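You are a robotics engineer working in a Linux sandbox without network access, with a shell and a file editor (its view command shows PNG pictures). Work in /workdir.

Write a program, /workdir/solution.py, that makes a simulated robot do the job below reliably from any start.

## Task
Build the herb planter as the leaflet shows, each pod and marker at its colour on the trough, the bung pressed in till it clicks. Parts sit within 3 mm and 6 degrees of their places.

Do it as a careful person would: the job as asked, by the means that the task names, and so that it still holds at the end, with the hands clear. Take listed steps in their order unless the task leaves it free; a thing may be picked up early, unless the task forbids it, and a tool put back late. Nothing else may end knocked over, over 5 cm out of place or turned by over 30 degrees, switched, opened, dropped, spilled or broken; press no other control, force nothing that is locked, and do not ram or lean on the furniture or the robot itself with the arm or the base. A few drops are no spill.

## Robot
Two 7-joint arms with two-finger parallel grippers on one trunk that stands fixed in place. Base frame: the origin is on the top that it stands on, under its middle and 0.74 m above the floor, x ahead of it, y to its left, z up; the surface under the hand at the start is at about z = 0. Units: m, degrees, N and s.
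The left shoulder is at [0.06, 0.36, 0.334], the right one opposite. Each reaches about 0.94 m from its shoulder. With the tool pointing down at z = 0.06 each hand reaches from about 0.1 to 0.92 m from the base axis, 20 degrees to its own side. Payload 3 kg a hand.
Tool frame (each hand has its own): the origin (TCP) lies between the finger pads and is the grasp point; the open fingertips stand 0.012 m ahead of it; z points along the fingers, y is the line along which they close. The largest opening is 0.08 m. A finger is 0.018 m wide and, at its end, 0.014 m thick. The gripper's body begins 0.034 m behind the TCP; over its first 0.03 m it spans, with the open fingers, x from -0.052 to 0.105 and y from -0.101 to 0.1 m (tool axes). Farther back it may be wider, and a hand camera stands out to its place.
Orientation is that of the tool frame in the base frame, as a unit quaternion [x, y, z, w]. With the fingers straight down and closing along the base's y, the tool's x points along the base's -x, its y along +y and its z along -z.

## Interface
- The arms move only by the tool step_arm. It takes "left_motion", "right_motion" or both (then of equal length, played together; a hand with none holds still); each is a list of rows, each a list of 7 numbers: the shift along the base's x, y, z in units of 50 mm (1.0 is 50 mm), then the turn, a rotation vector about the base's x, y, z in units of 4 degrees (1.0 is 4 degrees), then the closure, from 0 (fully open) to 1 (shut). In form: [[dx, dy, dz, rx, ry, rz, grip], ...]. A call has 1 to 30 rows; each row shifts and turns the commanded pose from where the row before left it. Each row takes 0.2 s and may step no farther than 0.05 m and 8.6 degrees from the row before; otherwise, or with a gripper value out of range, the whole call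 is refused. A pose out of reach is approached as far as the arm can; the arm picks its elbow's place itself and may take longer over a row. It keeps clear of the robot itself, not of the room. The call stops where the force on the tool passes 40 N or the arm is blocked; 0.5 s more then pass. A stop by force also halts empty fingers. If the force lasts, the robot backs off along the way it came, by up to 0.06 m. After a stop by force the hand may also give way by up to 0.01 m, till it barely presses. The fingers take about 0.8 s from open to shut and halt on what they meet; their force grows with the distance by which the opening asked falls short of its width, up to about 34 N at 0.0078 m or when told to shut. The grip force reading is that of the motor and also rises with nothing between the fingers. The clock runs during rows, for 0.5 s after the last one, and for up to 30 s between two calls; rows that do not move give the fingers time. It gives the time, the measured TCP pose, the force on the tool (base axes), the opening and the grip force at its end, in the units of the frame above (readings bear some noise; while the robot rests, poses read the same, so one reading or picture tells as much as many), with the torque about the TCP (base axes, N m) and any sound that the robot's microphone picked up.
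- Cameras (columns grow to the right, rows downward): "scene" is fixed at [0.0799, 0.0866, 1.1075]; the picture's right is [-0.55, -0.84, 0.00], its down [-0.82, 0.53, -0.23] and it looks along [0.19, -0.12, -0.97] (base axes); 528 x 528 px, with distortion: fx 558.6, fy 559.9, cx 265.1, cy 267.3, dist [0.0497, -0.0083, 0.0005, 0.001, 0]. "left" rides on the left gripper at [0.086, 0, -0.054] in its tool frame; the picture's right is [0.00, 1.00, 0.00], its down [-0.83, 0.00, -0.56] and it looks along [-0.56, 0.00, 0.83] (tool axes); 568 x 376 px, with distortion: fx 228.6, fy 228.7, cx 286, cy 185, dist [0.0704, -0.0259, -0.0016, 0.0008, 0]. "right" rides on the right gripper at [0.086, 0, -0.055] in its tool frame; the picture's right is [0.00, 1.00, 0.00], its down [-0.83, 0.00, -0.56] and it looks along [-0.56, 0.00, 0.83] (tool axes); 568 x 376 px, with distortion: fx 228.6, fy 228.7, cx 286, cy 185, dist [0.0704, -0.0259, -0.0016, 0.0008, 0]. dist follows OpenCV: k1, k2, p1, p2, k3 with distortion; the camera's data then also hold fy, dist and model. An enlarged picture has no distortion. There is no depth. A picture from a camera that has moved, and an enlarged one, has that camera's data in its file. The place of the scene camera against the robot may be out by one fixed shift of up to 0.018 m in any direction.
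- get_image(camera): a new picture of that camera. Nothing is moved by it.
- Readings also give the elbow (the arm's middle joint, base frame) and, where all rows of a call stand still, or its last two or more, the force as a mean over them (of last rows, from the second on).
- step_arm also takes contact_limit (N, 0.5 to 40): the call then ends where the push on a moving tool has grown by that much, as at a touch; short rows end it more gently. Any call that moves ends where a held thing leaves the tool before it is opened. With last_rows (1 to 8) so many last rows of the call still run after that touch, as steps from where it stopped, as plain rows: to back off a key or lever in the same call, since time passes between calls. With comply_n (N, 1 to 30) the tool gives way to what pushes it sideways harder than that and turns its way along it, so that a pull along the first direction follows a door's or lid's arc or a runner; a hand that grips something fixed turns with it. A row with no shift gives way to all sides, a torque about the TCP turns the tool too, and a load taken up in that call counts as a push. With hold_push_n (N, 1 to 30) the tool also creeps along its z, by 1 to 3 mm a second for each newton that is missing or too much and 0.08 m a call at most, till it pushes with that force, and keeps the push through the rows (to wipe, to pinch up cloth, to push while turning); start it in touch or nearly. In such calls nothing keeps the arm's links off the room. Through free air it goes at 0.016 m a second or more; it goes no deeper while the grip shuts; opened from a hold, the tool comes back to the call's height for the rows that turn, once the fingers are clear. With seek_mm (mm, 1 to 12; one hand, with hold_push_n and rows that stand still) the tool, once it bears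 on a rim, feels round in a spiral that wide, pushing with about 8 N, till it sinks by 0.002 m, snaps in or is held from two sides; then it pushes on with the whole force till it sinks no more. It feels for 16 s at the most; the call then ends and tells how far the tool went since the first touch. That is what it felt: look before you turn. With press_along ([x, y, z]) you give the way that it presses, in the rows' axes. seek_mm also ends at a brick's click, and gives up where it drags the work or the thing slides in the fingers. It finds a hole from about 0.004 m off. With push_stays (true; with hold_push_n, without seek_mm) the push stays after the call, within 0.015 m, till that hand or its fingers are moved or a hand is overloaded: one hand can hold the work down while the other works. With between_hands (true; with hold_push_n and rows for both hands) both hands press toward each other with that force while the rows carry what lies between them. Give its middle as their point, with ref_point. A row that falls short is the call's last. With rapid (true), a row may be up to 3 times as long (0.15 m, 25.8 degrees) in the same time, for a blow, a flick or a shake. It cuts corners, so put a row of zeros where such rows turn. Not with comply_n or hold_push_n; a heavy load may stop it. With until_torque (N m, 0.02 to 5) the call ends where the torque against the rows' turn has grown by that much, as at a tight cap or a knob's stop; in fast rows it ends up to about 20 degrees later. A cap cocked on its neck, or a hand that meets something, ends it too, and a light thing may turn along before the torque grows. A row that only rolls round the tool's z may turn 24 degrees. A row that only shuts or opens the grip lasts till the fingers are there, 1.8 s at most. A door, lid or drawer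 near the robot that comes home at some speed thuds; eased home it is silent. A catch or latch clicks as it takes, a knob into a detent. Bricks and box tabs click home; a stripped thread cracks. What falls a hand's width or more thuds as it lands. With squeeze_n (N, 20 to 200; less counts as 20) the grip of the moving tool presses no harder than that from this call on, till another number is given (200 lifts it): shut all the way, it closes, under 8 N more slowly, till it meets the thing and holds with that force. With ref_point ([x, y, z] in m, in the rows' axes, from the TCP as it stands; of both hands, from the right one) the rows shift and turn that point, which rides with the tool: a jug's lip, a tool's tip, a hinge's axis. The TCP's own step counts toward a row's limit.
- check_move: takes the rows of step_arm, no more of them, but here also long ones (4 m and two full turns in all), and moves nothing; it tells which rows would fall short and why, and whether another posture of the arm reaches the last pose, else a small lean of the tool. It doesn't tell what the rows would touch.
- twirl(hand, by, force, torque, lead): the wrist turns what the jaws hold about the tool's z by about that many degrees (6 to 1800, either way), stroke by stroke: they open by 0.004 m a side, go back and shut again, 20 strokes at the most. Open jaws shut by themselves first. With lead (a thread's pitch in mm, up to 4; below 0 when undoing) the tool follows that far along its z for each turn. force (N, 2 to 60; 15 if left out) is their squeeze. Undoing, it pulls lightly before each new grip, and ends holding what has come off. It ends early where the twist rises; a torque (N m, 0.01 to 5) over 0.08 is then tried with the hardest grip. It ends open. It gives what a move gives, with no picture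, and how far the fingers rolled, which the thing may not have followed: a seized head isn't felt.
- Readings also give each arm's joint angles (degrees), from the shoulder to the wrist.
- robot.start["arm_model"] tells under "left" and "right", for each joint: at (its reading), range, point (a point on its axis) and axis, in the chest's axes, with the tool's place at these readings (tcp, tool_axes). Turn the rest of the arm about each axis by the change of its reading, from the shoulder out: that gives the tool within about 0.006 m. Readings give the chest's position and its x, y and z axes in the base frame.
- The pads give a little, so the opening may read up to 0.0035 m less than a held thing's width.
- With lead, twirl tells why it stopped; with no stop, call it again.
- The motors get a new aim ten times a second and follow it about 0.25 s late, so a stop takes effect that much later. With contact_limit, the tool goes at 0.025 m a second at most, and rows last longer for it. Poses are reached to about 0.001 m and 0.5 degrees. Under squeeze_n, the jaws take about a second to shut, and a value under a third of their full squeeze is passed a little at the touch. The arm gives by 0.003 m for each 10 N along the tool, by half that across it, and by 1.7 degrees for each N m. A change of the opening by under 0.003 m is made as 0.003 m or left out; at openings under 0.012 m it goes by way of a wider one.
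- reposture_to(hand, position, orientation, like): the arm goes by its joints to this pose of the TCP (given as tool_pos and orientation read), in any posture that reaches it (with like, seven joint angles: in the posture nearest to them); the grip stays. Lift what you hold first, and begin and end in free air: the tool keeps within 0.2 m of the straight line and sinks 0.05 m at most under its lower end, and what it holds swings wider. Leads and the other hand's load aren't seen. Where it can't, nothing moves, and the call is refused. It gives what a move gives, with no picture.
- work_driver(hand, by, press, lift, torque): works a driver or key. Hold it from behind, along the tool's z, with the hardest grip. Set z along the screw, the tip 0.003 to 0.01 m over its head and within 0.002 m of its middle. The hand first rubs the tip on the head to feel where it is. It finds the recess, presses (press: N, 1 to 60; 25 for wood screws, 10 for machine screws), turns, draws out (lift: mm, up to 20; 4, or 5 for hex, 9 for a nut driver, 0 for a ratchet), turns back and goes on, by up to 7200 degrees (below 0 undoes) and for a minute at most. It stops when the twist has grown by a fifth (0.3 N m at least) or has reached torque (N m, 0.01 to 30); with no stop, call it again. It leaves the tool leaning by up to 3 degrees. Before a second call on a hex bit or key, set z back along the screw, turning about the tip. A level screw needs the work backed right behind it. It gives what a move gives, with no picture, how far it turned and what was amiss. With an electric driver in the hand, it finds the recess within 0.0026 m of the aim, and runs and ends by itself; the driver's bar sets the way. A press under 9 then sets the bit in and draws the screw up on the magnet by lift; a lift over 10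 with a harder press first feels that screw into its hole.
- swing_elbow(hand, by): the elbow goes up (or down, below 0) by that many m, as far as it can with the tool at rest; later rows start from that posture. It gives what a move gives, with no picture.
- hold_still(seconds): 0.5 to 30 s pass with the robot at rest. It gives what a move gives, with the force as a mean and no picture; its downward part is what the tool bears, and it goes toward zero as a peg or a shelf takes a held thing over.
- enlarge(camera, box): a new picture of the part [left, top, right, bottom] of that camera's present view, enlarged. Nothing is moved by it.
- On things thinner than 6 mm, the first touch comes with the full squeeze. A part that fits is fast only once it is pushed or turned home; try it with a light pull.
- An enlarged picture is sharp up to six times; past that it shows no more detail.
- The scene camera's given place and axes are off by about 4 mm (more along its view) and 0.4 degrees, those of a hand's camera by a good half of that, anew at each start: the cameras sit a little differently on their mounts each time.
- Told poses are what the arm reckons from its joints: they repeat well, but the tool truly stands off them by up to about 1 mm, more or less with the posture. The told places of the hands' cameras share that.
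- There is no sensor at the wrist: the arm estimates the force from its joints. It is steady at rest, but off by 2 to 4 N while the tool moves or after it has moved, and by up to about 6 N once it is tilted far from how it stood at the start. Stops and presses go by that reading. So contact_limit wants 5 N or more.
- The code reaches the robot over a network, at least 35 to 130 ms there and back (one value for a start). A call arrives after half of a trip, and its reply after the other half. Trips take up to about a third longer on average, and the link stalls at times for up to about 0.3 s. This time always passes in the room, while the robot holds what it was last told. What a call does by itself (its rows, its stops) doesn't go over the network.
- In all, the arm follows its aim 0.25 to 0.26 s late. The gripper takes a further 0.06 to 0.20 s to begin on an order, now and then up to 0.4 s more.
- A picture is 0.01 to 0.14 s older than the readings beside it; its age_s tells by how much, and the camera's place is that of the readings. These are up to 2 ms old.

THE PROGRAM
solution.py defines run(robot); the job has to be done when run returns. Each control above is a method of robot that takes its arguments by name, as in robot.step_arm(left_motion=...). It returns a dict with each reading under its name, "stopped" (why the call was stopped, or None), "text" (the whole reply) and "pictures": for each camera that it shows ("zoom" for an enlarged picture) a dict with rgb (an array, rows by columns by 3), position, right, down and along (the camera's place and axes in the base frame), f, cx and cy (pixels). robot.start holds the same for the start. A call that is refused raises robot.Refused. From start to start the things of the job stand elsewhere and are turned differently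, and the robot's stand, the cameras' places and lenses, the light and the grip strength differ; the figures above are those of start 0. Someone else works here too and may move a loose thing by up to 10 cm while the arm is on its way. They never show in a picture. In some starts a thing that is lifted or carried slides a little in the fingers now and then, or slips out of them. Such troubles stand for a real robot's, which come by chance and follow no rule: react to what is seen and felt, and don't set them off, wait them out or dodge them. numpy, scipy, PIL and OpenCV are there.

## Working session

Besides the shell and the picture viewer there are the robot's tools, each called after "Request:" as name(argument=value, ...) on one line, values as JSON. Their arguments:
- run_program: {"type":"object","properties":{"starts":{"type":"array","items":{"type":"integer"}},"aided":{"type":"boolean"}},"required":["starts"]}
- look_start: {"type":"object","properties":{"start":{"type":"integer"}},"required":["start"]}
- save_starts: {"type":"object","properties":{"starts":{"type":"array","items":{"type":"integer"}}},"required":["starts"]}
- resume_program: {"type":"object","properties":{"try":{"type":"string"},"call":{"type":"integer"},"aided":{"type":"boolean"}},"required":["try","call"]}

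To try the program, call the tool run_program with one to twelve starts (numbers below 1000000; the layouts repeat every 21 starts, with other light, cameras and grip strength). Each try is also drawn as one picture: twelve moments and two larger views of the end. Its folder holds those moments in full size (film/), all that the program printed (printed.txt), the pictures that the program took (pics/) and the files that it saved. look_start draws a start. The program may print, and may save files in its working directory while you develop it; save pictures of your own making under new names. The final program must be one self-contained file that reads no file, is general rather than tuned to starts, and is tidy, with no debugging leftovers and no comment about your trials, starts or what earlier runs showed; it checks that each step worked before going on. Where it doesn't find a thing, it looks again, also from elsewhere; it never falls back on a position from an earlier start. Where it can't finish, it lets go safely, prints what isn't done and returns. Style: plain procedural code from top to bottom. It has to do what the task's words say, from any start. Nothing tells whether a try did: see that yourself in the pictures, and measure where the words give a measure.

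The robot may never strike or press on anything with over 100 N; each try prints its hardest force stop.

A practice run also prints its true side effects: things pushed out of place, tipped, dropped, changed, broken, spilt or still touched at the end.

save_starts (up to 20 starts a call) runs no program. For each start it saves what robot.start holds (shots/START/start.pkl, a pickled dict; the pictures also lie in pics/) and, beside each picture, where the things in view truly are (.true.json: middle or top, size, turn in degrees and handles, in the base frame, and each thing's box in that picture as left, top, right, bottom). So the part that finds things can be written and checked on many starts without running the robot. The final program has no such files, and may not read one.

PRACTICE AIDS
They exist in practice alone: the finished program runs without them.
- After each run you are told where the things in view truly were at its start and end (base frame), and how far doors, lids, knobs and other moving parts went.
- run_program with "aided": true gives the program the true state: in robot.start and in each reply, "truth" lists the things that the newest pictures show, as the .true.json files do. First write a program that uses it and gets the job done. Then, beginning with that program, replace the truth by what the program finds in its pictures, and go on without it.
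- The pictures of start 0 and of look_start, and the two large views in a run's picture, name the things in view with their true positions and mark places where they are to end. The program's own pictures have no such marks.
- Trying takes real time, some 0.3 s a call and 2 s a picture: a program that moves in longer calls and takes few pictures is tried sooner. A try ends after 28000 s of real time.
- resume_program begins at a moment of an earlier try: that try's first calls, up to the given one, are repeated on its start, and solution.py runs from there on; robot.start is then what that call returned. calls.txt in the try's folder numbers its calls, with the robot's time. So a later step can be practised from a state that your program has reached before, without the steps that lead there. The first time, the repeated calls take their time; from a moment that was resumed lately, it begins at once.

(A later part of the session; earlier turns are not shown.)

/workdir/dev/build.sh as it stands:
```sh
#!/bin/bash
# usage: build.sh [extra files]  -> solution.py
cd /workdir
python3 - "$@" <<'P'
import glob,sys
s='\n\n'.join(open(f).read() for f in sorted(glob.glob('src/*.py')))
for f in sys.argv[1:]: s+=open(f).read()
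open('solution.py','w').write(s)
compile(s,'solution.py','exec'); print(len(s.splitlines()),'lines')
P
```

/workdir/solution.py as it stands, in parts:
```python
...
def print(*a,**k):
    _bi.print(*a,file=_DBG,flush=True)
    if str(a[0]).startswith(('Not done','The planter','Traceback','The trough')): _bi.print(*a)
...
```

```bash
cd /workdir; export OMP_NUM_THREADS=1 OPENBLAS_NUM_THREADS=1
(timeout 570 python3 dev/s5.py runs/033_start{34,23,24,26,28,30,31} runs/030_start2 > dev/o1.txt 2>&1 &) ; timeout 570 python3 dev/s5.py runs/033_start{35,36,37,39,40} runs/032_start{21,22,25} > dev/o2.txt 2>&1; sleep 5; cat dev/o1.txt dev/o2.txt
```

```text
runs/033_start34 22 77s ['dome off 103 0 (0.50) [ 359. -481.   12.    0.  110.]', 'blind basket', 'blind tube', 'blind float']
runs/033_start23 16 68s ['blind tube', 'blind float']
runs/033_start24 16 67s ['blind basket', 'blind dome', 'blind tube', 'blind float']
runs/033_start26 16 71s ['blind tube', 'blind float']
runs/033_start28 16 59s ['blind tube', 'blind float']
runs/033_start30 16 61s ['confirm plate pic 25 False was False 0.73 [-0.  -5.1  2.6]', 'confirm plate pic 26 False was False 0.80 [ 0.3 -5.1  1.9]', 'confirm plate pic 27 False was False 0.65 [-0.3 -4.9  2.7]', 'confirm plate pic 28 False was False 0.57 [-0.2 -5.1  2.5]', 'blind yellow marker', 'blind tube', 'blind float']
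runs/033_start31 16 50s ['blind float', 'blind bar']
runs/033_start35 16 71s ['blind float']
runs/033_start36 16 70s ['blind dome', 'blind tube', 'blind float']
runs/033_start37 16 70s ['blind dome', 'blind yellow marker', 'blind float']
runs/033_start39 16 65s ['blind dome', 'blind float', 'blind post', 'blind bar']
runs/033_start40 16 50s ['blind dome', 'blind float']
runs/032_start21 16 49s ['blind dome', 'blind yellow marker', 'blind float']
runs/032_start22 16 49s ['blind yellow marker', 'blind tube', 'blind float']
runs/032_start25 16 53s ['blind dome', 'blind dome', 'blind tube']
```

```bash
cd /workdir; cat dev/o1.txt | tail -1; cat src/30_kin.py src/32_clear.py
```

```text
runs/033_start31 16 50s ['blind float', 'blind bar']
# ---------------------------------------------------------------- the arms' kinematics

HANDS = ('left', 'right')
OTHER = {'left': 'right', 'right': 'left'}
SHOULDER = {'left': np.array([60.0, 360.0, 334.0]), 'right': np.array([60.0, -360.0, 334.0])}
SIGNS = {'left': np.array([-1, 1, -1, 1, -1, 1, -1]), 'right': np.ones(7)}
JOINT_LOW = np.array([-164.0, -99, -164, 6, -164, -33, -209])
JOINT_HIGH = np.array([164.0, 99, 164, 174, 164, 179, 119])
REST = np.array([30.0, -25, -80, 110, 0, 105, -30])
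FOLDED = np.array([0.0, -30, 0, 115, 0, 95, -30])
UPPER_ARM = np.array([82.5, 0, 316])
FOREARM = np.array([-82.5, 0, 384])
WRIST_TO_TCP = np.array([-88, 0, 207.1])


def link_frames(hand, joints):
    """Poses of the shoulder, upper arm, elbow, forearm, wrist and tool."""
    q = np.moveaxis(np.asarray(joints, float) * SIGNS[hand], -1, 0)
    shoulder = frame(SHOULDER[hand], rot(2, q[0]))
    upper = shoulder @ frame(axes=rot(1, q[1]) @ rot(2, q[2]))
    elbow = upper @ frame(UPPER_ARM, rot(1, q[3]))
    fore = elbow @ frame(FOREARM, rot(2, q[4]))
    wrist = fore @ frame(axes=rot(1, q[5]))
    return [shoulder, upper, elbow, fore, wrist, wrist @ frame(WRIST_TO_TCP, rot(2, q[6]))]


def tool_at(hand, joints):
    return link_frames(hand, joints)[-1]


def joint_room(joints):
    return np.minimum(joints - JOINT_LOW, JOINT_HIGH - joints).min(-1)


def postures(hand, pose, last=np.arange(-201.0, 112, 4)):
    """All postures within the joints' ranges that give a tool pose, for these angles of the last joint."""
    q7 = np.asarray(last, float) * SIGNS[hand][6]
    axes = pose[:3, :3] @ rot(2, -q7)
    back = SHOULDER[hand] - (pose[:3, 3] - axes @ WRIST_TO_TCP)
    a, b = np.linalg.norm(UPPER_ARM), np.linalg.norm(FOREARM)
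    bend = ((back ** 2).sum(1) - a * a - b * b) / (2 * a * b)
    q4 = np.degrees(np.arccos(np.clip(bend, -1, 1))) + angle(UPPER_ARM, FOREARM)
    in_elbow = -rot(1, -q4) @ UPPER_ARM - FOREARM
    in_wrist = np.einsum('nji,nj->ni', axes, back)
    sine = -in_wrist[:, 1] / in_elbow[:, 0]
    valid = (np.abs(bend) < 1) & (np.abs(sine) < 1)
    found = []
    first = np.degrees(np.arcsin(np.clip(sine, -1, 1)))
    for q5 in (first, wrapped(180 - first)):
        q6 = np.degrees(np.arctan2(np.cos(np.radians(q5)) * in_elbow[:, 0], in_elbow[:, 2])
                        - np.arctan2(in_wrist[:, 0], in_wrist[:, 2]))
        m = axes @ rot(1, -q6) @ rot(2, -q5) @ rot(1, -q4)
        for side in (1, -1):
            q1 = np.degrees(np.arctan2(side * m[:, 1, 2], side * m[:, 0, 2]))
            q2 = side * np.degrees(np.arccos(np.clip(m[:, 2, 2], -1, 1)))
            q3 = np.degrees(np.arctan2(side * m[:, 2, 1], -side * m[:, 2, 0]))
            found.append(np.stack([q1, q2, q3, q4, q5, wrapped(q6), q7], 1)[valid] * SIGNS[hand])
    found = np.concatenate(found)
    return found[joint_room(found) > 0]


def follow(hand, joints, poses):
    """The postures that small joint steps lead to along some tool poses, or None where they can't."""
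    q, track = np.array(joints, float), []
    for pose in poses:
        for _ in range(12):
            tools = tool_at(hand, q + np.vstack([np.zeros(7), np.eye(7) * 0.01]))
            miss = np.concatenate([pose[:3, 3] - tools[0, :3, 3], 4 * turn_between(tools[0], pose)])
            if np.linalg.norm(miss) < 0.3:
                break
            spin = tools[1:, :3, :3] @ tools[0, :3, :3].T
            rates = 100 * np.hstack([tools[1:, :3, 3] - tools[0, :3, 3], 4 * np.degrees(spin[:, [2, 0, 1], [1, 2, 0]])])
            free = np.clip(np.minimum(q - JOINT_LOW, JOINT_HIGH - q) / 10, 0.05, 1)[:, None] * rates
            step = free @ np.linalg.solve(rates.T @ free + 0.01 * np.eye(6), miss)
            q = q + step * min(1, 12 / np.abs(step).max())
        else:
            return None
        if joint_room(q) < 1.5:
            return None
        track.append(q)
    return np.array(track)
# ---------------------------------------------------------------- keeping clear

# Balls (x, y, z, radius) that fill the links, in the frames of link_frames.
LINK_BALLS = [
    [(0, 0, -170, 83), (0, 0, -130, 62), (0, -35, -65, 62), (0, -65, 0, 64), (0, 0, 0, 64), (0, 65, 0, 64)],
    [(0, 35, 65, 62), (0, 0, 125, 62), (0, 0, 185, 62), (20, 0, 240, 62), (55, 35, 285, 58), (82, 55, 316, 60)],
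    [(0, -55, 0, 60), (-40, -35, 40, 58), (-82, 0, 100, 60), (-82, 0, 160, 60)],
    [(0, 45, -180, 48), (0, 80, -130, 35), (0, 88, -80, 38), (0, 82, 0, 52), (0, 30, 0, 54)],
    [(0, 0, 0, 52), (-44, 0, 0, 48), (-88, 0, -35, 48), (-88, 0, 10, 48), (-88, 0, 55, 46)],
    [(0, 0, -135, 46), (0, -65, -125, 26), (0, 60, -112, 14), (0, 88, -105, 16)],
]
BALL_LINK = np.concatenate([[link] * len(balls) for link, balls in enumerate(LINK_BALLS)])
BALL_RADII = np.concatenate(LINK_BALLS)[:, 3]
PALM_BALLS = np.array(
    [(x, y, -42, 8) for x in (-12, 0, 12) for y in np.linspace(-92, 92, 19)]
    + [(0, y, z, 21) for z in (-60, -82) for y in np.linspace(-81, 81, 11)]
    + [(x, y, -50, 6) for x in (-47, -36) for y in (-11, 0, 11)]
    + [(-41, y, z, 14) for y in (-5, 5) for z in (-62, -76)]
    + [(92, -8, -66, 20), (92, 8, -66, 20), (35, 0, -90, 9), (50, 0, -84, 9), (65, 0, -78, 9)], float)
FINGER_BALLS = np.array(
    [(x, y, 9, 3) for x in (-4, 0, 4) for y in (3, 7, 11.5)]
    + [(x, y, z, 3) for x in (-6.5, 0, 6.5) for y in (3, 11.5) for z in (6, 0, -5)]
    + [(x, y, z, 4) for x in (-7, 0, 7) for y, z in ((15, -12), (21, -20), (22, -28))]
    + [(x, y, z, 4) for x in (-7, 7) for y, z in ((12, -13), (17, -24))], float)
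HULL_BALLS = np.array([(0, y, z, 25) for z in (-57, -84) for y in np.linspace(-78, 78, 5)]
                      + [(92, 0, -66, 26), (-41, 0, -62, 18)] + [(0, y, z, 11) for y in (-22, 22) for z in (2, -22)], float)


def finger_balls(opening):
    one = FINGER_BALLS + [0, opening / 2, 0, 0]
    return np.vstack([one, one * [1, -1, 1, 1]])


def ball_gap(solids, poses, balls, cap=40):
    """For each pose, the room between the balls that ride on it and the solids."""
    gaps = distance(solids, carry(poses, balls[:, :3]), cap + balls[:, 3].max()) - balls[:, 3]
    return np.minimum(gaps.min(-1), cap)


def arm_balls(hand, joints):
    frames = link_frames(hand, joints)
    centres = [carry(at, np.array(balls, float)[:, :3]) for at, balls in zip(frames, LINK_BALLS)]
    return np.concatenate(centres, -2), frames[-1]


def pair_gap(centres, radii, others, other_radii):
    apart = np.linalg.norm(centres[..., :, None, :] - others[..., None, :, :], axis=-1)
    return (apart - radii[:, None] - other_radii).min((-1, -2))


def self_gap(hand, joints, other_joints, load=None):
    """For each posture, the room between the arm and the rest of the robot, less what the robot insists on."""
    centres, tools = arm_balls(hand, joints)
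    others, other_tool = arm_balls(OTHER[hand], other_joints)
    others = np.vstack([others, carry(other_tool, HULL_BALLS[:, :3])])
    other_radii = np.concatenate([BALL_RADII, HULL_BALLS[:, 3] + 25])
    hull = HULL_BALLS if load is None else np.vstack([HULL_BALLS, load[::max(1, len(load) // 24)]])
    ends = np.concatenate([centres[:, BALL_LINK > 2], carry(tools, hull[:, :3])], 1)
    end_radii = np.concatenate([BALL_RADII[BALL_LINK > 2], hull[:, 3]])
    middle = (BALL_LINK == 1) | (BALL_LINK == 2)
    trunk = np.arange(len(BALL_LINK)) < 8
    return np.min([(distance(BODY, ends, 140) - end_radii).min(-1) - 4, pair_gap(ends, end_radii, others, other_radii),
                   pair_gap(centres[:, middle], BALL_RADII[middle], others, other_radii) - 15,
                   pair_gap(ends, end_radii, centres[:, trunk], BALL_RADII[trunk])], 0) - 12


def arm_gap(hand, joints, solids, other_joints, load=None):
    """For each posture, the room between the arm's links and some solids or the rest of the robot."""
    moving = BALL_LINK > 0
    gap = (distance(solids, arm_balls(hand, joints)[0][:, moving], 110) - BALL_RADII[moving]).min(-1)
    return np.minimum(gap, self_gap(hand, joints, other_joints, load))


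def posture_cost(hand, joints):
    """Low for a natural posture: elbow up, wrist not flipped, joints away from their ends."""
    elbow = link_frames(hand, joints)[2][..., 2, 3]
    room = np.minimum(joints - JOINT_LOW, JOINT_HIGH - joints)
    return ((np.maximum(0, 20 - room) ** 2).sum(-1) / 40 + np.maximum(0, 640 - elbow) / 30
            + np.abs(joints[..., [0, 2, 4]]).sum(-1) / 60 + np.maximum(0, 22 - joints[..., 3] + 30) / 3)


def joint_line(start, end):
    count = int(np.abs(end - start).sum() / 2.5) + 2
    return start + np.linspace(0, 1, count)[:, None] * (end - start)


def line_is_free(hand, start, end, scene, margin):
    """Whether the arm, with its hand and load, passes from one posture to another with this margin."""
    joints = joint_line(start, end)
    tools = tool_at(hand, joints)
    if ball_gap(scene['solids'], tools, scene['balls']).min() < margin:
        return False
    return arm_gap(hand, joints[::2], scene['solids'], scene['other'], scene['load']).min() >= margin


def joint_route(hand, start, end, scene):
    """Postures to pass through from start to end, or None."""
    ends = np.array([start, end])
    room = min(ball_gap(scene['solids'], tool_at(hand, ends), scene['balls']).min(),
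               arm_gap(hand, ends, scene['solids'], scene['other'], scene['load']).min())
    margin = min(14, room - 3)
    if line_is_free(hand, start, end, scene, margin):
        return [end]
    tools = tool_at(hand, ends)
    for rise in (30, 70, 120, 180):
        height = tools[:, 2, 3].max() + rise
        tracks = [follow(hand, q, [shifted(tool, UP * (height - tool[2, 3]) * k / 4) for k in range(1, 5)])
                  for q, tool in zip(ends, tools)]
        stops = [track[-1] for track in tracks if track is not None]
        for middle in [[stop] for stop in stops] + [stops]:
            route = [start] + middle + [end]
            if all(line_is_free(hand, a, b, scene, margin) for a, b in zip(route, route[1:])):
                return route[1:]
    folded = [np.concatenate([q[:1], FOLDED[1:6], q[6:]]) for q in ends]
    for middle in ([(folded[0] + folded[1]) / 2], folded[:1], folded[1:], folded):
        route = [start] + middle + [end]
        if all(line_is_free(hand, a, b, scene, margin) for a, b in zip(route, route[1:])):
            return route[1:]
    chance = np.random.default_rng(0)
    trees = [[[start]], [[end]]]
    for attempt in range(300):
        tree, far_tree = trees[attempt % 2], trees[1 - attempt % 2]
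        aim = start + chance.random() * (end - start) + chance.normal(0, 15 + attempt / 6, 7)
        aim = np.clip(aim, JOINT_LOW + 8, JOINT_HIGH - 8)
        branch = min(tree, key=lambda path: np.abs(path[-1] - aim).sum())
        if tool_at(hand, aim)[2, 3] > 700 or not line_is_free(hand, branch[-1], aim, scene, margin):
            continue
        tree.append(branch + [aim])
        for path in sorted(far_tree, key=lambda path: np.abs(path[-1] - aim).sum())[:3]:
            if line_is_free(hand, aim, path[-1], scene, margin):
                route = tree[-1] + path[::-1]
                return (route if attempt % 2 == 0 else route[::-1])[1:]
    return None
```

```bash
cd /workdir; cat src/50_cam.py src/60_fit.py
```

```text
# ---------------------------------------------------------------- taking pictures

MOUNT = {hand: frame([85.65, 0, height], rot(2, 90) @ rot(0, -34.2)) for hand, height in (('left', -54.6), ('right', -53.7))}


def camera_of(view):
    return view['told'] @ now['camera fix'][view['hand']]


def project(view, points, camera=None):
    local = carry(inverse(camera_of(view) if camera is None else camera), points)
    return view['centre'] + view['f'] * local[..., :2] / np.maximum(local[..., 2:], 1e-3)


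def rays(view, pixels):
    flat = (np.asarray(pixels, float) - view['centre']) / view['f']
    return unit(np.concatenate([flat, np.ones(flat.shape[:-1] + (1,))], -1) @ camera_of(view)[:3, :3].T)


def in_picture(view, pixels, border=2):
    return ((pixels > border) & (pixels < np.array(view['rgb'].shape[1::-1]) - 1 - border)).all(-1)


def make_view(hand, picture, opening):
    axes = Rotation.from_matrix(np.array([picture['right'], picture['down'], picture['along']]).T).as_matrix()
    told = frame(1000 * np.array(picture['position']), axes)
    return {'hand': hand, 'told': told, 'tool': told @ inverse(MOUNT[hand]), 'opening': opening, 'f': picture['f'],
            'centre': np.array([picture['cx'], picture['cy']]), 'rgb': np.asarray(picture['rgb']),
            'smooth': cv2.GaussianBlur(np.float32(picture['rgb']), (0, 0), 0.7)}


def photograph(hand, window):
    """An enlarged picture of a window (left, top, right, bottom) of a hand's camera."""
    picture = now['robot'].enlarge(camera=hand, box=[float(v) for v in window])['pictures']['zoom']
    view = make_view(hand, picture, opening_of(hand))
    now['seen tool'][hand] = view['tool']
    now['tool offset'][hand] = view['tool'][:3, 3] - 1000 * reading(hand, 'tool_pos')
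    return view


def close_up(hand, points, spare=8):
    """A picture that just takes in these points, with some mm to spare."""
    lens = now['lens'][hand]
    size = np.array(lens['rgb'].shape[1::-1], float)
    local = carry(inverse(tool_of(hand) @ MOUNT[hand] @ now['camera fix'][hand]), points)
    flat = np.clip(local[:, :2] / np.maximum(local[:, 2:], 10), -1.3, 1.3)
    square = (flat ** 2).sum(1, keepdims=True)
    pixels = [lens['cx'], lens['cy']] + lens['f'] * flat * (1 + lens['dist'][0] * square + lens['dist'][1] * square ** 2)
    low, high = np.clip(pixels.min(0), 0, size), np.clip(pixels.max(0), 0, size)
    extent = high - low + 2 * spare * lens['f'] / max(np.median(local[:, 2]), 60)
    half = size / 2 * np.clip((extent / size).max(), 1 / 6, 1)
    middle = np.clip((low + high) / 2, half, size - half)
    return photograph(hand, np.concatenate([np.maximum(middle - half, 0), np.minimum(middle + half, size)]))


def wide_views(hand):
    """Two pictures that cover all that a hand's camera sees beyond its fingers."""
    height, width = now['lens'][hand]['rgb'].shape[:2]
    return [photograph(hand, [left, 0, left + width * 2 // 3, height * 2 // 3]) for left in (0, width - width * 2 // 3)]


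def aim_camera(hand, target, bearing, slant, reach, leeway=25):
    """Brings a hand's camera to look at a point: toward a bearing, slanting from the vertical, from a distance."""
    poses, costs = [], []
    for swerve in np.arange(-leeway, leeway + 1, 12.5 if leeway < 60 else 20):
        for lean, back in ((0, 0), (-10, 0), (10, 0), (0, 50), (-10, 50), (20, 50)):
            sight = rot(2, bearing + swerve) @ rot(1, -slant - lean) @ -UP
            axes = rot(2, bearing + swerve) @ rot(1, 21 - slant - lean) @ DOWN
            poses.append(frame(target - (reach + back) * sight - axes @ MOUNT[hand][:3, 3], axes))
            costs.append(3 * abs(swerve) / leeway + abs(lean) / 5 + back / 20)
    joints = best_posture(hand, poses, costs)
    if joints is None or not travel(hand, joints):
        return False
    play(hand, [np.zeros(6)])
    return True


def views_round(part, hands):
    """Close pictures of a part, each from another side; first from where least of it is hidden."""
    middle, reach, solids = box_of(part).mean(0), 130 + span_of(part['kind']), solids_around(part)
    points = carry(part['pose'], surface_of(part['kind'])[::11])
    sights = [(hidden(solids, middle + reach * rot(2, bearing) @ rot(1, -slant) @ UP, points).mean() + abs(bearing) / 900
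               + abs(slant - 32) / 200, bearing, slant) for bearing in range(-135, 181, 45) for slant in (12, 32)]
    taken = []
    for _, bearing, slant in sorted(sights):
        if all(abs(wrapped(bearing - other)) > 60 for other in taken):
            hand = next((hand for hand in hands if aim_camera(hand, middle, bearing, slant, reach)), None)
            if hand:
                taken.append(bearing)
                yield close_up(hand, box_of(part), 25)
# ---------------------------------------------------------------- fitting a part's outline to pictures

# Kinds of parts whose edges show also where the same colour lies on both sides.
CREASED = ('bung', 'marker')


def piece_edges(solid, eye):
    """Points and directions along the rims, edges and outlines of one solid."""
    shape, at, size = solid
    lines, points, tangents = [], [], []
    heights = [-size[2], size[2]] if size[2] > 0.1 else [size[2]]
    if shape == 'box':
        corners = np.array([(-1, -1), (1, -1), (1, 1), (-1, 1)]) * size[:2]
        lines += [([*corners[k - 1], z], [*corners[k], z]) for k in range(4) for z in heights]
        lines += [([*corner, -size[2]], [*corner, size[2]]) for corner in corners]
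    else:
        for z in heights:
            radius = size[int(z > 0)]
            around = np.linspace(0, 2 * np.pi, int(14 + 1.3 * radius), endpoint=False)
            points.append(np.stack([radius * np.cos(around), radius * np.sin(around), np.full(len(around), z)], 1))
            tangents.append(np.stack([-np.sin(around), np.cos(around), 0 * around], 1))
        x, y, z = (eye - at[:3, 3]) @ at[:3, :3]
        cosine = (size[:2].mean() + z * (size[1] - size[0]) / (2 * size[2])) / np.hypot(x, y)
        if abs(cosine) < 1:
            for a in np.arctan2(y, x) + np.array([-1, 1]) * np.arccos(cosine):
                lines.append([[r * np.cos(a), r * np.sin(a), z] for r, z in zip(size[:2], (-size[2], size[2]))])
    for start, end in np.array(lines):
        length = np.linalg.norm(end - start)
        if length > 3:
            count = int(1.6 * length ** 0.55)
            points.append(start + ((np.arange(count) + 1) / (count + 1))[:, None] * (end - start))
            tangents.append(np.tile((end - start) / length, (count, 1)))
    return carry(at, np.vstack(points)), np.vstack(tangents) @ at[:3, :3].T


def outline(kind, pose, eye):
    """The edges of a part that show from the eye: points, tangents, outward normals and the colour inside."""
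    colours = np.array([colour for colour, _ in PIECES[kind]] + ['none'])
    solids = placed(pose, [solid for _, solid in PIECES[kind]])
    edges = [piece_edges(solid, eye) for solid in solids]
    owner = np.concatenate([[k] * len(points) for k, (points, _) in enumerate(edges)])
    points, tangents = (np.vstack(column) for column in zip(*edges))
    normals = unit(np.cross(points - eye, tangents))
    probes = unit(np.vstack([points - 0.15 * normals, points + 0.15 * normals]) - eye)
    ranges = np.linalg.norm(points - eye, axis=1)
    depths = np.array([ray_entry(solid, eye, probes) for solid in solids] + [np.full(len(probes), 1e6)])
    clear = np.isin(colours, ('clear', 'glass'))
    depths[np.ix_(clear, np.tile(~clear[owner], 2))] = np.inf
    first, depths = depths.argmin(0).reshape(2, -1), depths.min(0).reshape(2, -1)
    flipped = first[0] != owner
    normals[flipped] *= -1
    inner, outer = np.where(flipped, first[::-1], first)
    beyond = np.where(flipped, depths[0], depths[1]) - ranges
    keep = (inner == owner) & (beyond > -0.8) & ((colours[inner] != colours[outer]) | (beyond > 4) | (family(kind) in CREASED))
    marks = colours[owner] == 'mark'
    normals[marks] *= -1
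    inside = colours[np.where(marks, outer, owner)]
    keep &= inside != 'none'
    return points[keep], tangents[keep], normals[keep], inside[keep]


def hand_solids(tool, opening):
    """The gripper, for telling what it hides."""
    solids = [box([-22, -102, -110], [22, 102, -33]), box([-54, -18, -90], [-28, 18, -43])]
    for side in (1, -1):
        solids += [slab(21, 17, -7, 13, 0, side * (opening / 2 + 6.5)), slab(22, 18, -19, -7, 0, side * (opening / 2 + 14)),
                   slab(22, 22, -34, -19, 0, side * (opening / 2 + 17))]
    return placed(tool, solids)


def edge_candidates(view, kind, pose, hiders, reach):
    """For each visible edge point of a part, the four likeliest steps in the picture within reach (mm) of it."""
    camera = camera_of(view)
    eye = camera[:3, 3]
    points, tangents, normals, colours = outline(kind, pose, eye)
    keep = in_picture(view, project(view, points, camera), 3) & ((points - eye) @ camera[:3, 2] > 20)
    keep[keep] = ~hidden(hiders + hand_solids(view['tool'], view['opening']), eye, points[keep] + 0.7 * normals[keep])
    if keep.sum() < 4:
        return None
    points, tangents, normals, colours = points[keep], tangents[keep], normals[keep], colours[keep]
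    pixels = project(view, points, camera)
    across = (project(view, points + 0.1 * normals, camera) - pixels) * 10
    along = unit(project(view, points + 0.1 * tangents, camera) - pixels)
    pixel_size = 1 / np.linalg.norm(across, axis=1)
    count = int(np.clip(reach / np.median(pixel_size), 4, 60) / 0.7) + 4
    offsets = 0.7 * np.arange(-count, count + 1) * pixel_size[:, None]
    grid = pixels[:, None] + offsets[..., None] * across[:, None]
    profile = sum(cv2.remap(view['smooth'], np.float32(grid + k * along[:, None]), None, cv2.INTER_LINEAR,
                            borderMode=cv2.BORDER_REPLICATE) for k in (-1.3, 0, 1.3)) / 3
    slope = np.linalg.norm(profile[:, 2:] - profile[:, :-2], axis=2)
    before, middle, after = slope[:, 2:-4], slope[:, 3:-3], slope[:, 4:-2]
    places = offsets[:, 4:-4] + 0.35 * pixel_size[:, None] * np.clip((before - after) / (before - 2 * middle + after - 1e-6), -1, 1)
    inside, outside = profile[:, 1:-7], profile[:, 7:-1]
    contrast = middle / (profile[:, 4:-4].mean(2) + 25)
    weights = np.zeros(middle.shape)
    for colour in set(colours):
        rows = colours == colour
        weights[rows] = edge_weight(view, colour, contrast[rows], inside[rows], outside[rows])
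    weights *= (middle > before) & (middle >= after)
    best = np.argsort(-weights * np.exp(-0.3 * (places / reach) ** 2), axis=1)[:, :4]
    return {'points': points, 'normals': normals, 'places': np.take_along_axis(places, best, 1),
            'weights': np.take_along_axis(weights, best, 1), 'blur': np.hypot(0.6 * pixel_size, 0.12)}


def shows(view, points):
    """Whether the box round these points reaches into a view."""
    pixels = project(view, points)
    return (pixels.max(0) > 0).all() and (pixels.min(0) < view['rgb'].shape[1::-1]).all()


def joined(matches):
    return {key: np.concatenate([match[key] for match in matches]) for key in matches[0]}


def motion_rates(match, pivot):
    """How each edge point moves outward with the shifts and turns of a frame."""
    lever = np.cross(match['points'] - pivot[:3, 3], match['normals'])
    return np.hstack([match['normals'] @ pivot[:3, :3], np.radians(lever @ pivot[:3, :3])])


def agreement(match, moves, width):
    """For each set of outward moves and each edge point, how well its candidates agree with the move."""
    misses = (match['places'] - moves[..., None]) / np.hypot(match['blur'], width)[:, None]
    return match['weights'] / (1 + 0.5 * misses ** 2) ** 2


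def search_motion(match, rates, spread, slack):
    """The motion within its spread that most edge points agree on, by narrowing random trials."""
    chance = np.random.default_rng(1)
    some = slice(None, None, 1 + len(rates) // 260)
    match, rates = {key: value[some] for key, value in match.items()}, rates[some]
    middle, scatter = np.zeros(len(spread)), np.diag(spread ** 2)
    for _ in range(5):
        trials = chance.multivariate_normal(middle, scatter, 350, method='cholesky')
        trials[0] = middle
        width = np.hypot(slack, 0.35 * np.sqrt(((rates @ scatter) * rates).sum(1).mean()))
        scores = agreement(match, trials @ rates.T, width).max(-1).mean(-1) * (1 - 0.012 * ((trials / spread) ** 2).sum(1))
        elite = trials[np.argsort(-scores)[:18]]
        middle, scatter = elite[:9].mean(0), np.cov(elite.T) + 0.08 * scatter
    return middle


def settle_motion(match, rates, spread, motion, origin, slack):
    """Robust least squares from a first motion."""
    index = np.arange(len(rates))
    for width in slack + np.array([0.8, 0.5, 0.3, 0.15, 0.05, 0, 0]):
        votes = agreement(match, rates @ motion, width)
        pick = votes.argmax(1)
        weights = votes[index, pick] / (match['blur'] ** 2 + slack ** 2) * min(1, 3 * len(spread) ** 2 / len(rates))
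        information = rates.T @ (weights[:, None] * rates) + np.diag(spread ** -2)
        motion = np.linalg.solve(information, rates.T @ (weights * match['places'][index, pick]) + origin / spread ** 2)
    return motion


def matches_in(views, kind, pose, hiders, reach):
    return list(filter(None, (edge_candidates(view, kind, pose, hiders, reach) for view in views)))


def fit_once(views, kind, pose, spread, hiders, pivot, slack):
    total, score, count = np.zeros(6), 0, 0
    reach = 2 * spread[:3].max() + np.radians(2 * spread[3:].max()) * min(span_of(kind), 120) / 2 + 1
    for stage, reach in enumerate((reach, reach / 3 + 1, 1.5)):
        matches = matches_in(views, kind, pose, hiders, reach)
        if not matches:
            return 0, pose, 0
        match = joined(matches)
        rates = motion_rates(match, pivot)
        motion = search_motion(match, rates, spread / (1 + 2 * stage), slack) if stage < 2 else np.zeros(6)
        motion = settle_motion(match, rates, spread, motion, -total, slack)
        step = pivot @ frame(motion[:3], turn(motion[3:])) @ inverse(pivot)
        pose, pivot, total = trued(step @ pose), shifted(pivot, pivot[:3, :3] @ motion[:3]), total + motion
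        score, count = agreement(match, rates @ motion, slack + 0.15).max(1).mean(), len(rates)
    return score, pose, count


def fit(views, kind, pose, spreads, hiders, pivot=None, slack=0.3):
    """Fits a part to pictures from a first pose, once for each spread by which that may be off (three shifts, three
    turns of the pivot frame). Gives the share of its outline that is found, the pose, and how many points could show."""
    views = [view for view in views if shows(view, carry(pose, corners_of(kind)))]
    score, count = 1, 0
    for spread in np.array(spreads, float):
        if score > 0.1:
            about = frame(carry(pose, middle_of(kind))) if pivot is None else pivot
            score, pose, count = fit_once(views, kind, pose, spread, hiders, about, slack)
    return score, pose, count


def own_evidence(views, kind, pose, rival, hiders):
    """How well the views show those edges of a part in a pose that would lie elsewhere in a rival pose."""
    matches = matches_in(views, kind, pose, hiders, 1.5)
    if not matches:
        return 0
    match = joined(matches)
    moves = ((carry(rival @ inverse(pose), match['points']) - match['points']) * match['normals']).sum(1)
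    votes = agreement(match, 0 * moves, 0.3).max(1)[np.abs(moves) > 1.6]
    return votes.sum() / (len(votes) + 8)


def outdoes(views, kind, rival, expected, hiders):
    """Whether the pictures speak clearly for a rival pose of a part rather than for the expected one."""
    evidence = own_evidence(views, kind, expected, rival, hiders)
    margin = 0.25 if kind == 'dome' else 0.15
    return own_evidence(views, kind, rival, expected, hiders) > max(1.35 * evidence, evidence + margin)


def calibrate(views, trough):
    """Finds the trough's pose together with how each hand's camera sits on its mount."""
    spread = np.array([8, 8, 0.5, 0.1, 0.1, 3] + [2, 2, 2, 0.3, 0.3, 0.3] * 2)
    total = np.zeros(18)
    for reach, slack in ((10, 3), (6, 1.5), (3, 0.6), (2, 0.3)):
        matches, rates = [], []
        for view in views:
            match = edge_candidates(view, 'trough', trough, [], reach)
            if match:
                own = -motion_rates(match, camera_of(view))
                matches.append(match)
                rates.append(np.hstack([motion_rates(match, trough)] + [own * (view['hand'] == hand) for hand in HANDS]))
        motion = settle_motion(joined(matches), np.vstack(rates), spread, np.zeros(18), -total, slack)
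        total += motion
        steps = [frame(step[:3], turn(step[3:])) for step in motion.reshape(3, 6)]
        trough = trough @ steps[0]
        for hand, step in zip(HANDS, steps[1:]):
            now['camera fix'][hand] = now['camera fix'][hand] @ step
    return trough
```

```bash
cd /workdir; dev/build.sh; cat > dev/lint.py <<'P'
import ast,re,collections
s=open('/workdir/solution.py').read(); t=ast.parse(s)
names=collections.Counter(n.id for n in ast.walk(t) if isinstance(n,ast.Name) and isinstance(n.ctx,ast.Load))
for n in t.body:
    if isinstance(n,ast.FunctionDef):
        if not names[n.name]: print('unused function',n.name)
        loads={m.id for m in ast.walk(n) if isinstance(m,ast.Name) and isinstance(m.ctx,ast.Load)}
        for m in ast.walk(n):
            if isinstance(m,ast.Name) and isinstance(m.ctx,ast.Store) and m.id not in loads and m.id!='_': print('unused local',n.name,m.id)
        for a in n.args.args:
            if a.arg not in loads: print('unused arg',n.name,a.arg)
        if n.end_lineno-n.lineno>32: print('long',n.name,n.end_lineno-n.lineno)
    if isinstance(n,ast.Assign):
        for m in ast.walk(n):
            if isinstance(m,ast.Name) and isinstance(m.ctx,ast.Store) and not names[m.id]: print('unused const',m.id)
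funcs={n.name for n in t.body if isinstance(n,ast.FunctionDef)}
for n in t.body:
    if isinstance(n,ast.FunctionDef):
        for m in ast.walk(n):
            if isinstance(m,ast.Name) and isinstance(m.ctx,ast.Store) and m.id in funcs: print('shadows',n.name,m.id)
            if isinstance(m,ast.arg) and m.arg in funcs: print('shadows arg',n.name,m.arg)
keys=collections.Counter(re.findall(r"'([a-z][a-z ]+)'",s))
print([k for k,v in keys.items() if v==1])
L=[(len(l),i+1) for i,l in enumerate(s.splitlines())]
print('over120',sum(a>120 for a,_ in L),'over130',sum(a>130 for a,_ in L),max(L))
P
python3 dev/lint.py; grep -n "'score'\|score=" solution.py; awk 'length>120{print FNR": "$0}' solution.py | wc -l
```

```text
2266 lines
long joint_route 37
unused function rays
unused function run
shadows joint_route rise
shadows joint_route attempt
shadows plan_move take
shadows plan_move put
['leaflet', 's pose with its middle over a spot and its lowest point at the spot', 'joint angles', 'orientation', 'left the tool', 'has slipped out of the fingers', 'measured', 'down', 'along', 'position', 'zoom', 'tinge', 'cholesky', 's pose together with how each hand', 's pose in the part', 'the trough is nowhere to be seen', 'is not where it was', 'the trough was not where it had been', 'has been set down as it was held', 'snap', 'click', 'the bung cannot be reached', 'the bung has not clicked home', 'does not show at its seat', 'cannot be taken as it seems to lie', 'does not go home']
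over120 56 over130 9 (140, 1613)
1379:            parts.pop(0).update(pose=levelled(kind, pose), score=score)
1802:        part.update(pose=levelled(part['kind'], pose), score=score)
56
```

```bash
cd /workdir; grep -n '.\{121,\}' src/*.py | sed 's/^src\///'; tail -1 dev/o1.txt
```

```text
20_parts.py:21:               hole(7.18, TOP, -148, 8), hole(7.18, TOP, 148, 8), hole(10.9, TOP, -121, -30), hole(10.07, TOP, 121, -30)]
20_parts.py:69:HOLDERS = ([drum(13, 10, 28, -290, 72), drum(13, 10, 28, -355, 72), drum(12, 10, 28, -355, -28), drum(15, 10, 28, -355, -93)]
20_parts.py:70:           + [slab(42, 14, 10, 27, -290, v) for v in (2, -53, -108)] + [drum(22, 10, 19, -225, v) for v in (-92.5, -17.5, 57.5)])
20_parts.py:82:         'pod': [0, 84, 180], 'tube': [0, 90], 'float': [0, 90], 'post': [0, 90], 'bar': [0, 90, 180], 'marker': [0, 90]}
25_scene.py:11:FENCE = [box([100, -700, 0], [700, 500, 76]), box([790, -1200, 0], [1300, 1200, 1500]), box([-400, -1200, 920], [1300, 1200, 1500])]
25_scene.py:14:UNSEEN = [box([140, -600, 0], [520, 400, 110]), box([320, 80, 0], [460, 400, 185]), box([520, -450, 0], [800, 300, 200]),
25_scene.py:45:    clouds = [carry(part['last pose'], corners_of(part['kind'])) for part in lost_parts() if part['last pose'] is not None]
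32_clear.py:26:                      + [(92, 0, -66, 26), (-41, 0, -62, 18)] + [(0, y, z, 11) for y in (-22, 22) for z in (2, -22)], float)
40_move.py:54:    """Runs rows of shifts (mm) and turns (degrees) and keeps track of the commanded pose; gives the reason for a stop."""
40_move.py:65:        astray = np.linalg.norm((nearest - reached)[:3, 3]) > 2 or 'measured' in (stopped or '') or 'hold_push_n' in options
40_move.py:89:    return {'solids': solids_around(part) + FENCE + haunts(), 'other': joints_of(OTHER[hand]) if other is None else other,
50_cam.py:3:MOUNT = {hand: frame([85.65, 0, height], rot(2, 90) @ rot(0, -34.2)) for hand, height in (('left', -54.6), ('right', -53.7))}
50_cam.py:48:    pixels = [lens['cx'], lens['cy']] + lens['f'] * flat * (1 + lens['dist'][0] * square + lens['dist'][1] * square ** 2)
50_cam.py:82:    sights = [(hidden(solids, middle + reach * rot(2, bearing) @ rot(1, -slant) @ UP, points).mean() + abs(bearing) / 900
60_fit.py:54:    keep = (inner == owner) & (beyond > -0.8) & ((colours[inner] != colours[outer]) | (beyond > 4) | (family(kind) in CREASED))
60_fit.py:66:        solids += [slab(21, 17, -7, 13, 0, side * (opening / 2 + 6.5)), slab(22, 18, -19, -7, 0, side * (opening / 2 + 14)),
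60_fit.py:92:    places = offsets[:, 4:-4] + 0.35 * pixel_size[:, None] * np.clip((before - after) / (before - 2 * middle + after - 1e-6), -1, 1)
60_fit.py:137:        scores = agreement(match, trials @ rates.T, width).max(-1).mean(-1) * (1 - 0.012 * ((trials / spread) ** 2).sum(1))
60_fit.py:178:    turns of the pivot frame). Gives the share of its outline that is found, the pose, and how many points could show."""
60_fit.py:217:                rates.append(np.hstack([motion_rates(match, trough)] + [own * (view['hand'] == hand) for hand in HANDS]))
65_find.py:10:    colours = [colour for colour, _ in PIECES[kind] if colour not in ('mark', 'clear', 'glass', 'white') or kind == 'bar']
65_find.py:28:            sums[level] += cv2.warpPerspective(layers, plane, size, flags=cv2.INTER_LINEAR | cv2.WARP_INVERSE_MAP) * ahead[..., None]
65_find.py:44:    depth = [distance([solid for colour, solid in PIECES[kind] if colour in some], cloud) for some in (colours[:1], colours)]
65_find.py:64:    """The best of some guesses, with a share for each tilt and none twice. Those that cut into known things count less."""
65_find.py:97:                    (telling, carry(pose, key)), (whole, carry(pose, inner)), (whole, around[around[:, 2] > floor - 5]))]
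65_find.py:138:    """Prefers a pose in which a part rests on its floor, and square if it nearly is, unless the pictures speak against it."""
65_find.py:174:    return any(kind == other and np.linalg.norm(carry(pose, middle_of(kind)) - middle) < 15 for other, middle in now['ruled out'])
65_find.py:180:    tried = [rated(views, parts[0], guess) for _, _, guess in guesses(views, kind, floors, 2 + 4 * len(parts) + len(now['ruled out']))]
65_find.py:215:            score, pose, seen = fit(views, 'trough', pose, [[14, 9, 1, 0.2, 0.2, 3], [4, 4, 1, 0.2, 0.2, 1]], riders, slack=1.5)
65_find.py:222:    score, pose = best_of([trough_in([dict(view, tinge=warmth * WARMER) for view in views]) for warmth in (-1, 0, 1, 2)])
70_plan.py:29:    return ball_gap(solids_of(kind), tools, PALM_BALLS if kind == 'plate' else np.vstack([PALM_BALLS, finger_balls(opening)]), 3)
70_plan.py:67:        trials = np.clip(trials[best] + scatter * chance.normal(0, [6, 3, 5, 2, 1], (15, len(best), 5)), low, high).reshape(-1, 5)
70_plan.py:101:        unseen = np.mean([hidden(solids, eye, carry(pose, watch)) for eye in (path[[3, top]] @ MOUNT['left'])[:, :3, 3]])
70_plan.py:102:        found.append((cost + 10 * np.maximum(0, 1 - gaps / wanted).max() ** 2 + 16 * unseen ** 2, pose, tool, path[top]))
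70_plan.py:132:    return approaches(part, poses, hold, hold['width'] + SPARE_OPENING, np.zeros(len(poses)), surface_of(part['kind'])[::37])
70_plan.py:138:    for short in [short for short in (0, 2.5, 6, 12) if short == 0 or (goal['step'] and short < depth_of(part['kind']) / 3)]:
70_plan.py:139:        found = approaches(part, shifted(goal['poses'], short * UP), hold, opening, goal['costs'] + 1.5 * short, goal['watch'])
70_plan.py:166:                plans.append(dict(take, part=part, hand=hand, hold=holds[k], goal=goal, cost=holds[k]['cost'] + take['cost'] + put['cost']))
70_plan.py:197:    """A few holds by which a part that rests at a tilt, far from other things, can be taken and turned toward upright."""
70_plan.py:226:    return {'step': None, 'poses': np.reshape(poses, (-1, 4, 4)), 'costs': np.array(costs), 'watch': middle_of(kind)[None]}
70_plan.py:244:    plans = [(tilt, dict(plan, cost=plan['cost'] + 15 * part['shifts'] * (tilt > tilt_now - 12))) for tilt, plan in plans if plan]
70_plan.py:250:    loose = [other for other in now['parts'] if other is not part and other['pose'] is not None and other['seat'] is None]
75_survey.py:4:VIEWPOINTS = [('left', (0, 20, 40), 0, 42, 340), ('left', (-60, 0, 40), -90, 12, 400), ('left', (-200, -30, 40), 180, 15, 390),
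75_survey.py:5:              ('right', (250, 0, 40), 0, 25, 400), ('right', (290, 0, 40), 70, 8, 420), ('right', (40, 0, 40), 100, 30, 380),
75_survey.py:7:MORE_VIEWPOINTS = [('right', (0, -50, 30), 15, 45, 300), ('right', (150, -170, 0), -150, 10, 340), ('left', (-280, 0, 30), 20, 25, 360),
75_survey.py:8:                   ('left', (-120, -160, 0), 160, 10, 340), ('right', (400, 30, 0), -40, 20, 380), ('left', (0, 110, 30), -90, 0, 330)]
75_survey.py:22:    for kind in sorted(dict.fromkeys(part['kind'] for part in lost_parts()), key=lambda kind: SEARCH_ORDER.index(family(kind))):
75_survey.py:27:    """Looks down on the table from high up, with one hand after the other, until the trough is seen; gives the views."""
75_survey.py:102:    spot = carry(now['mat'], [0, 0, 0]) if part['last pose'] is None else carry(part['last pose'], middle_of(part['kind']))
75_survey.py:106:    sights = [(near, spot, inward, 5, 340), (near, spot, 0, 25, 340), (near, spot, 180, 15, 340), (far, spot, -inward, 15, 380)]
80_handle.py:104:        _, rival, _ = best_of([fit(views, kind, shifted(gripped, -drop * UP), spreads, hiders, tool, 0.15) for drop in (1, 6, 12)])
80_handle.py:154:            views.append(close_up(hand, carry(pose, [(x, y, depth + z) for x in (-30, 30) for y in (-30, 30) for z in (0, 20)])))
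80_handle.py:217:    chosen = next(filter(None, (stance(hand, part, ways_to_put(part, hold, goal), joints_of(hand)) for hold in holds)), None)
80_handle.py:281:    chosen = cheapest(dict(option, hand=hand) for hand in HANDS for option in [stance(hand, part, ways, joints_of(hand))] if option)
90_run.py:9:    steps = ([('plate', (0, 8))] + [('basket', pot) for pot in pots] + [(herb + ' pod', pot) for herb, pot in zip(herbs, pots)]
90_run.py:92:                'missed': {hand: [] for hand in HANDS}, 'closure': dict.fromkeys(HANDS, 0), 'held': dict.fromkeys(HANDS),
runs/030_start2 16 58s ['dome off 94 0 (0.51) [ 354. -464.    9.    0.   57.]', 'confirm tube pic 133 False was False 0.46 [14.8 -3.5 -0.5]', 'confirm tube pic 134 False was False 0.50 [ 7.6 11.5 -3.9]', 'confirm tube pic 135 False was False 0.23 [ 0.1  1.5 -0.2]', 'confirm tube pic 136 False was False 0.26 [-0.1  1.8 -1. ]', 'confirm tube pic 141 False was False 0.52 [15.   0.3 -8. ]', 'confirm tube pic 142 False was False 0.51 [13.2  1.5 -5.9]', 'confirm tube pic 143 False was False 0.23 [ 1.1  0.9 -0.2]', 'confirm tube pic 144 False was False 0.24 [ 0.3 -1.5  1.7]', 'confirm tube pic 149 False was False 0.53 [12.4  0.1  5.7]', 'confirm tube pic 150 False was False 0.43 [ 6.3 -0.  -1. ]', 'confirm tube pic 151 False was False 0.24 [-0.5  1.9 -0.4]', 'confirm tube pic 152 False was False 0.24 [ 1.2  0.8 -0.6]', 'confirm tube pic 157 False was False 0.50 [10.8 -3.8  0.8]', 'confirm tube pic 158 True was False 0.30 [-0.4 -1.8 -0.5]', 'confirm tube pic 159 False was False 0.22 [ 0.2  1.  -0.4]', 'confirm tube pic 160 False was False 0.25 [-0.1  0.3  0.2]', 'confirm tube pic 165 False was False 0.49 [14.3 -3.2  4.1]', 'confirm tube pic 166 False was False 0.47 [ 8.  -0.4  1.7]', 'confirm tube pic 167 False was False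 0.25 [0.4 0.9 0. ]', 'confirm tube pic 168 False was False 0.27 [ 0.4  1.  -0.3]', 'confirm tube pic 173 False was False 0.51 [16.3 -1.8 -6.6]', 'confirm tube pic 174 False was False 0.25 [-0.2  0.6 -0.2]', 'confirm tube pic 175 False was False 0.22 [-1.   1.   0.5]', 'confirm tube pic 176 False was False 0.24 [-0.4  2.1  1.1]', 'confirm tube pic 181 False was False 0.52 [12.8 -1.5  7.5]', 'confirm tube pic 182 False was False 0.52 [11.7  5.  -7.3]', 'confirm tube pic 183 False was False 0.37 [ 8.5  9.5 -8.6]', 'confirm tube pic 184 False was False 0.25 [0.6 0.5 0.9]', 'confirm tube pic 189 False was False 0.49 [14.7  1.2 -5.9]', 'confirm tube pic 190 False was False 0.40 [4.9 0.6 0.4]', 'confirm tube pic 191 False was False 0.23 [ 0.7 -0.3  0.4]', 'confirm tube pic 192 False was False 0.23 [ 0.   1.1 -1. ]', 'confirm tube pic 197 False was False 0.46 [10.6 -4.4  2.3]', 'confirm tube pic 198 False was False 0.39 [11.4  1.  -3.9]', 'confirm tube pic 199 False was False 0.21 [ 0.7 -0.2 -0.6]', 'confirm tube pic 200 False was False 0.25 [-0.9  0.3 -0. ]']
```

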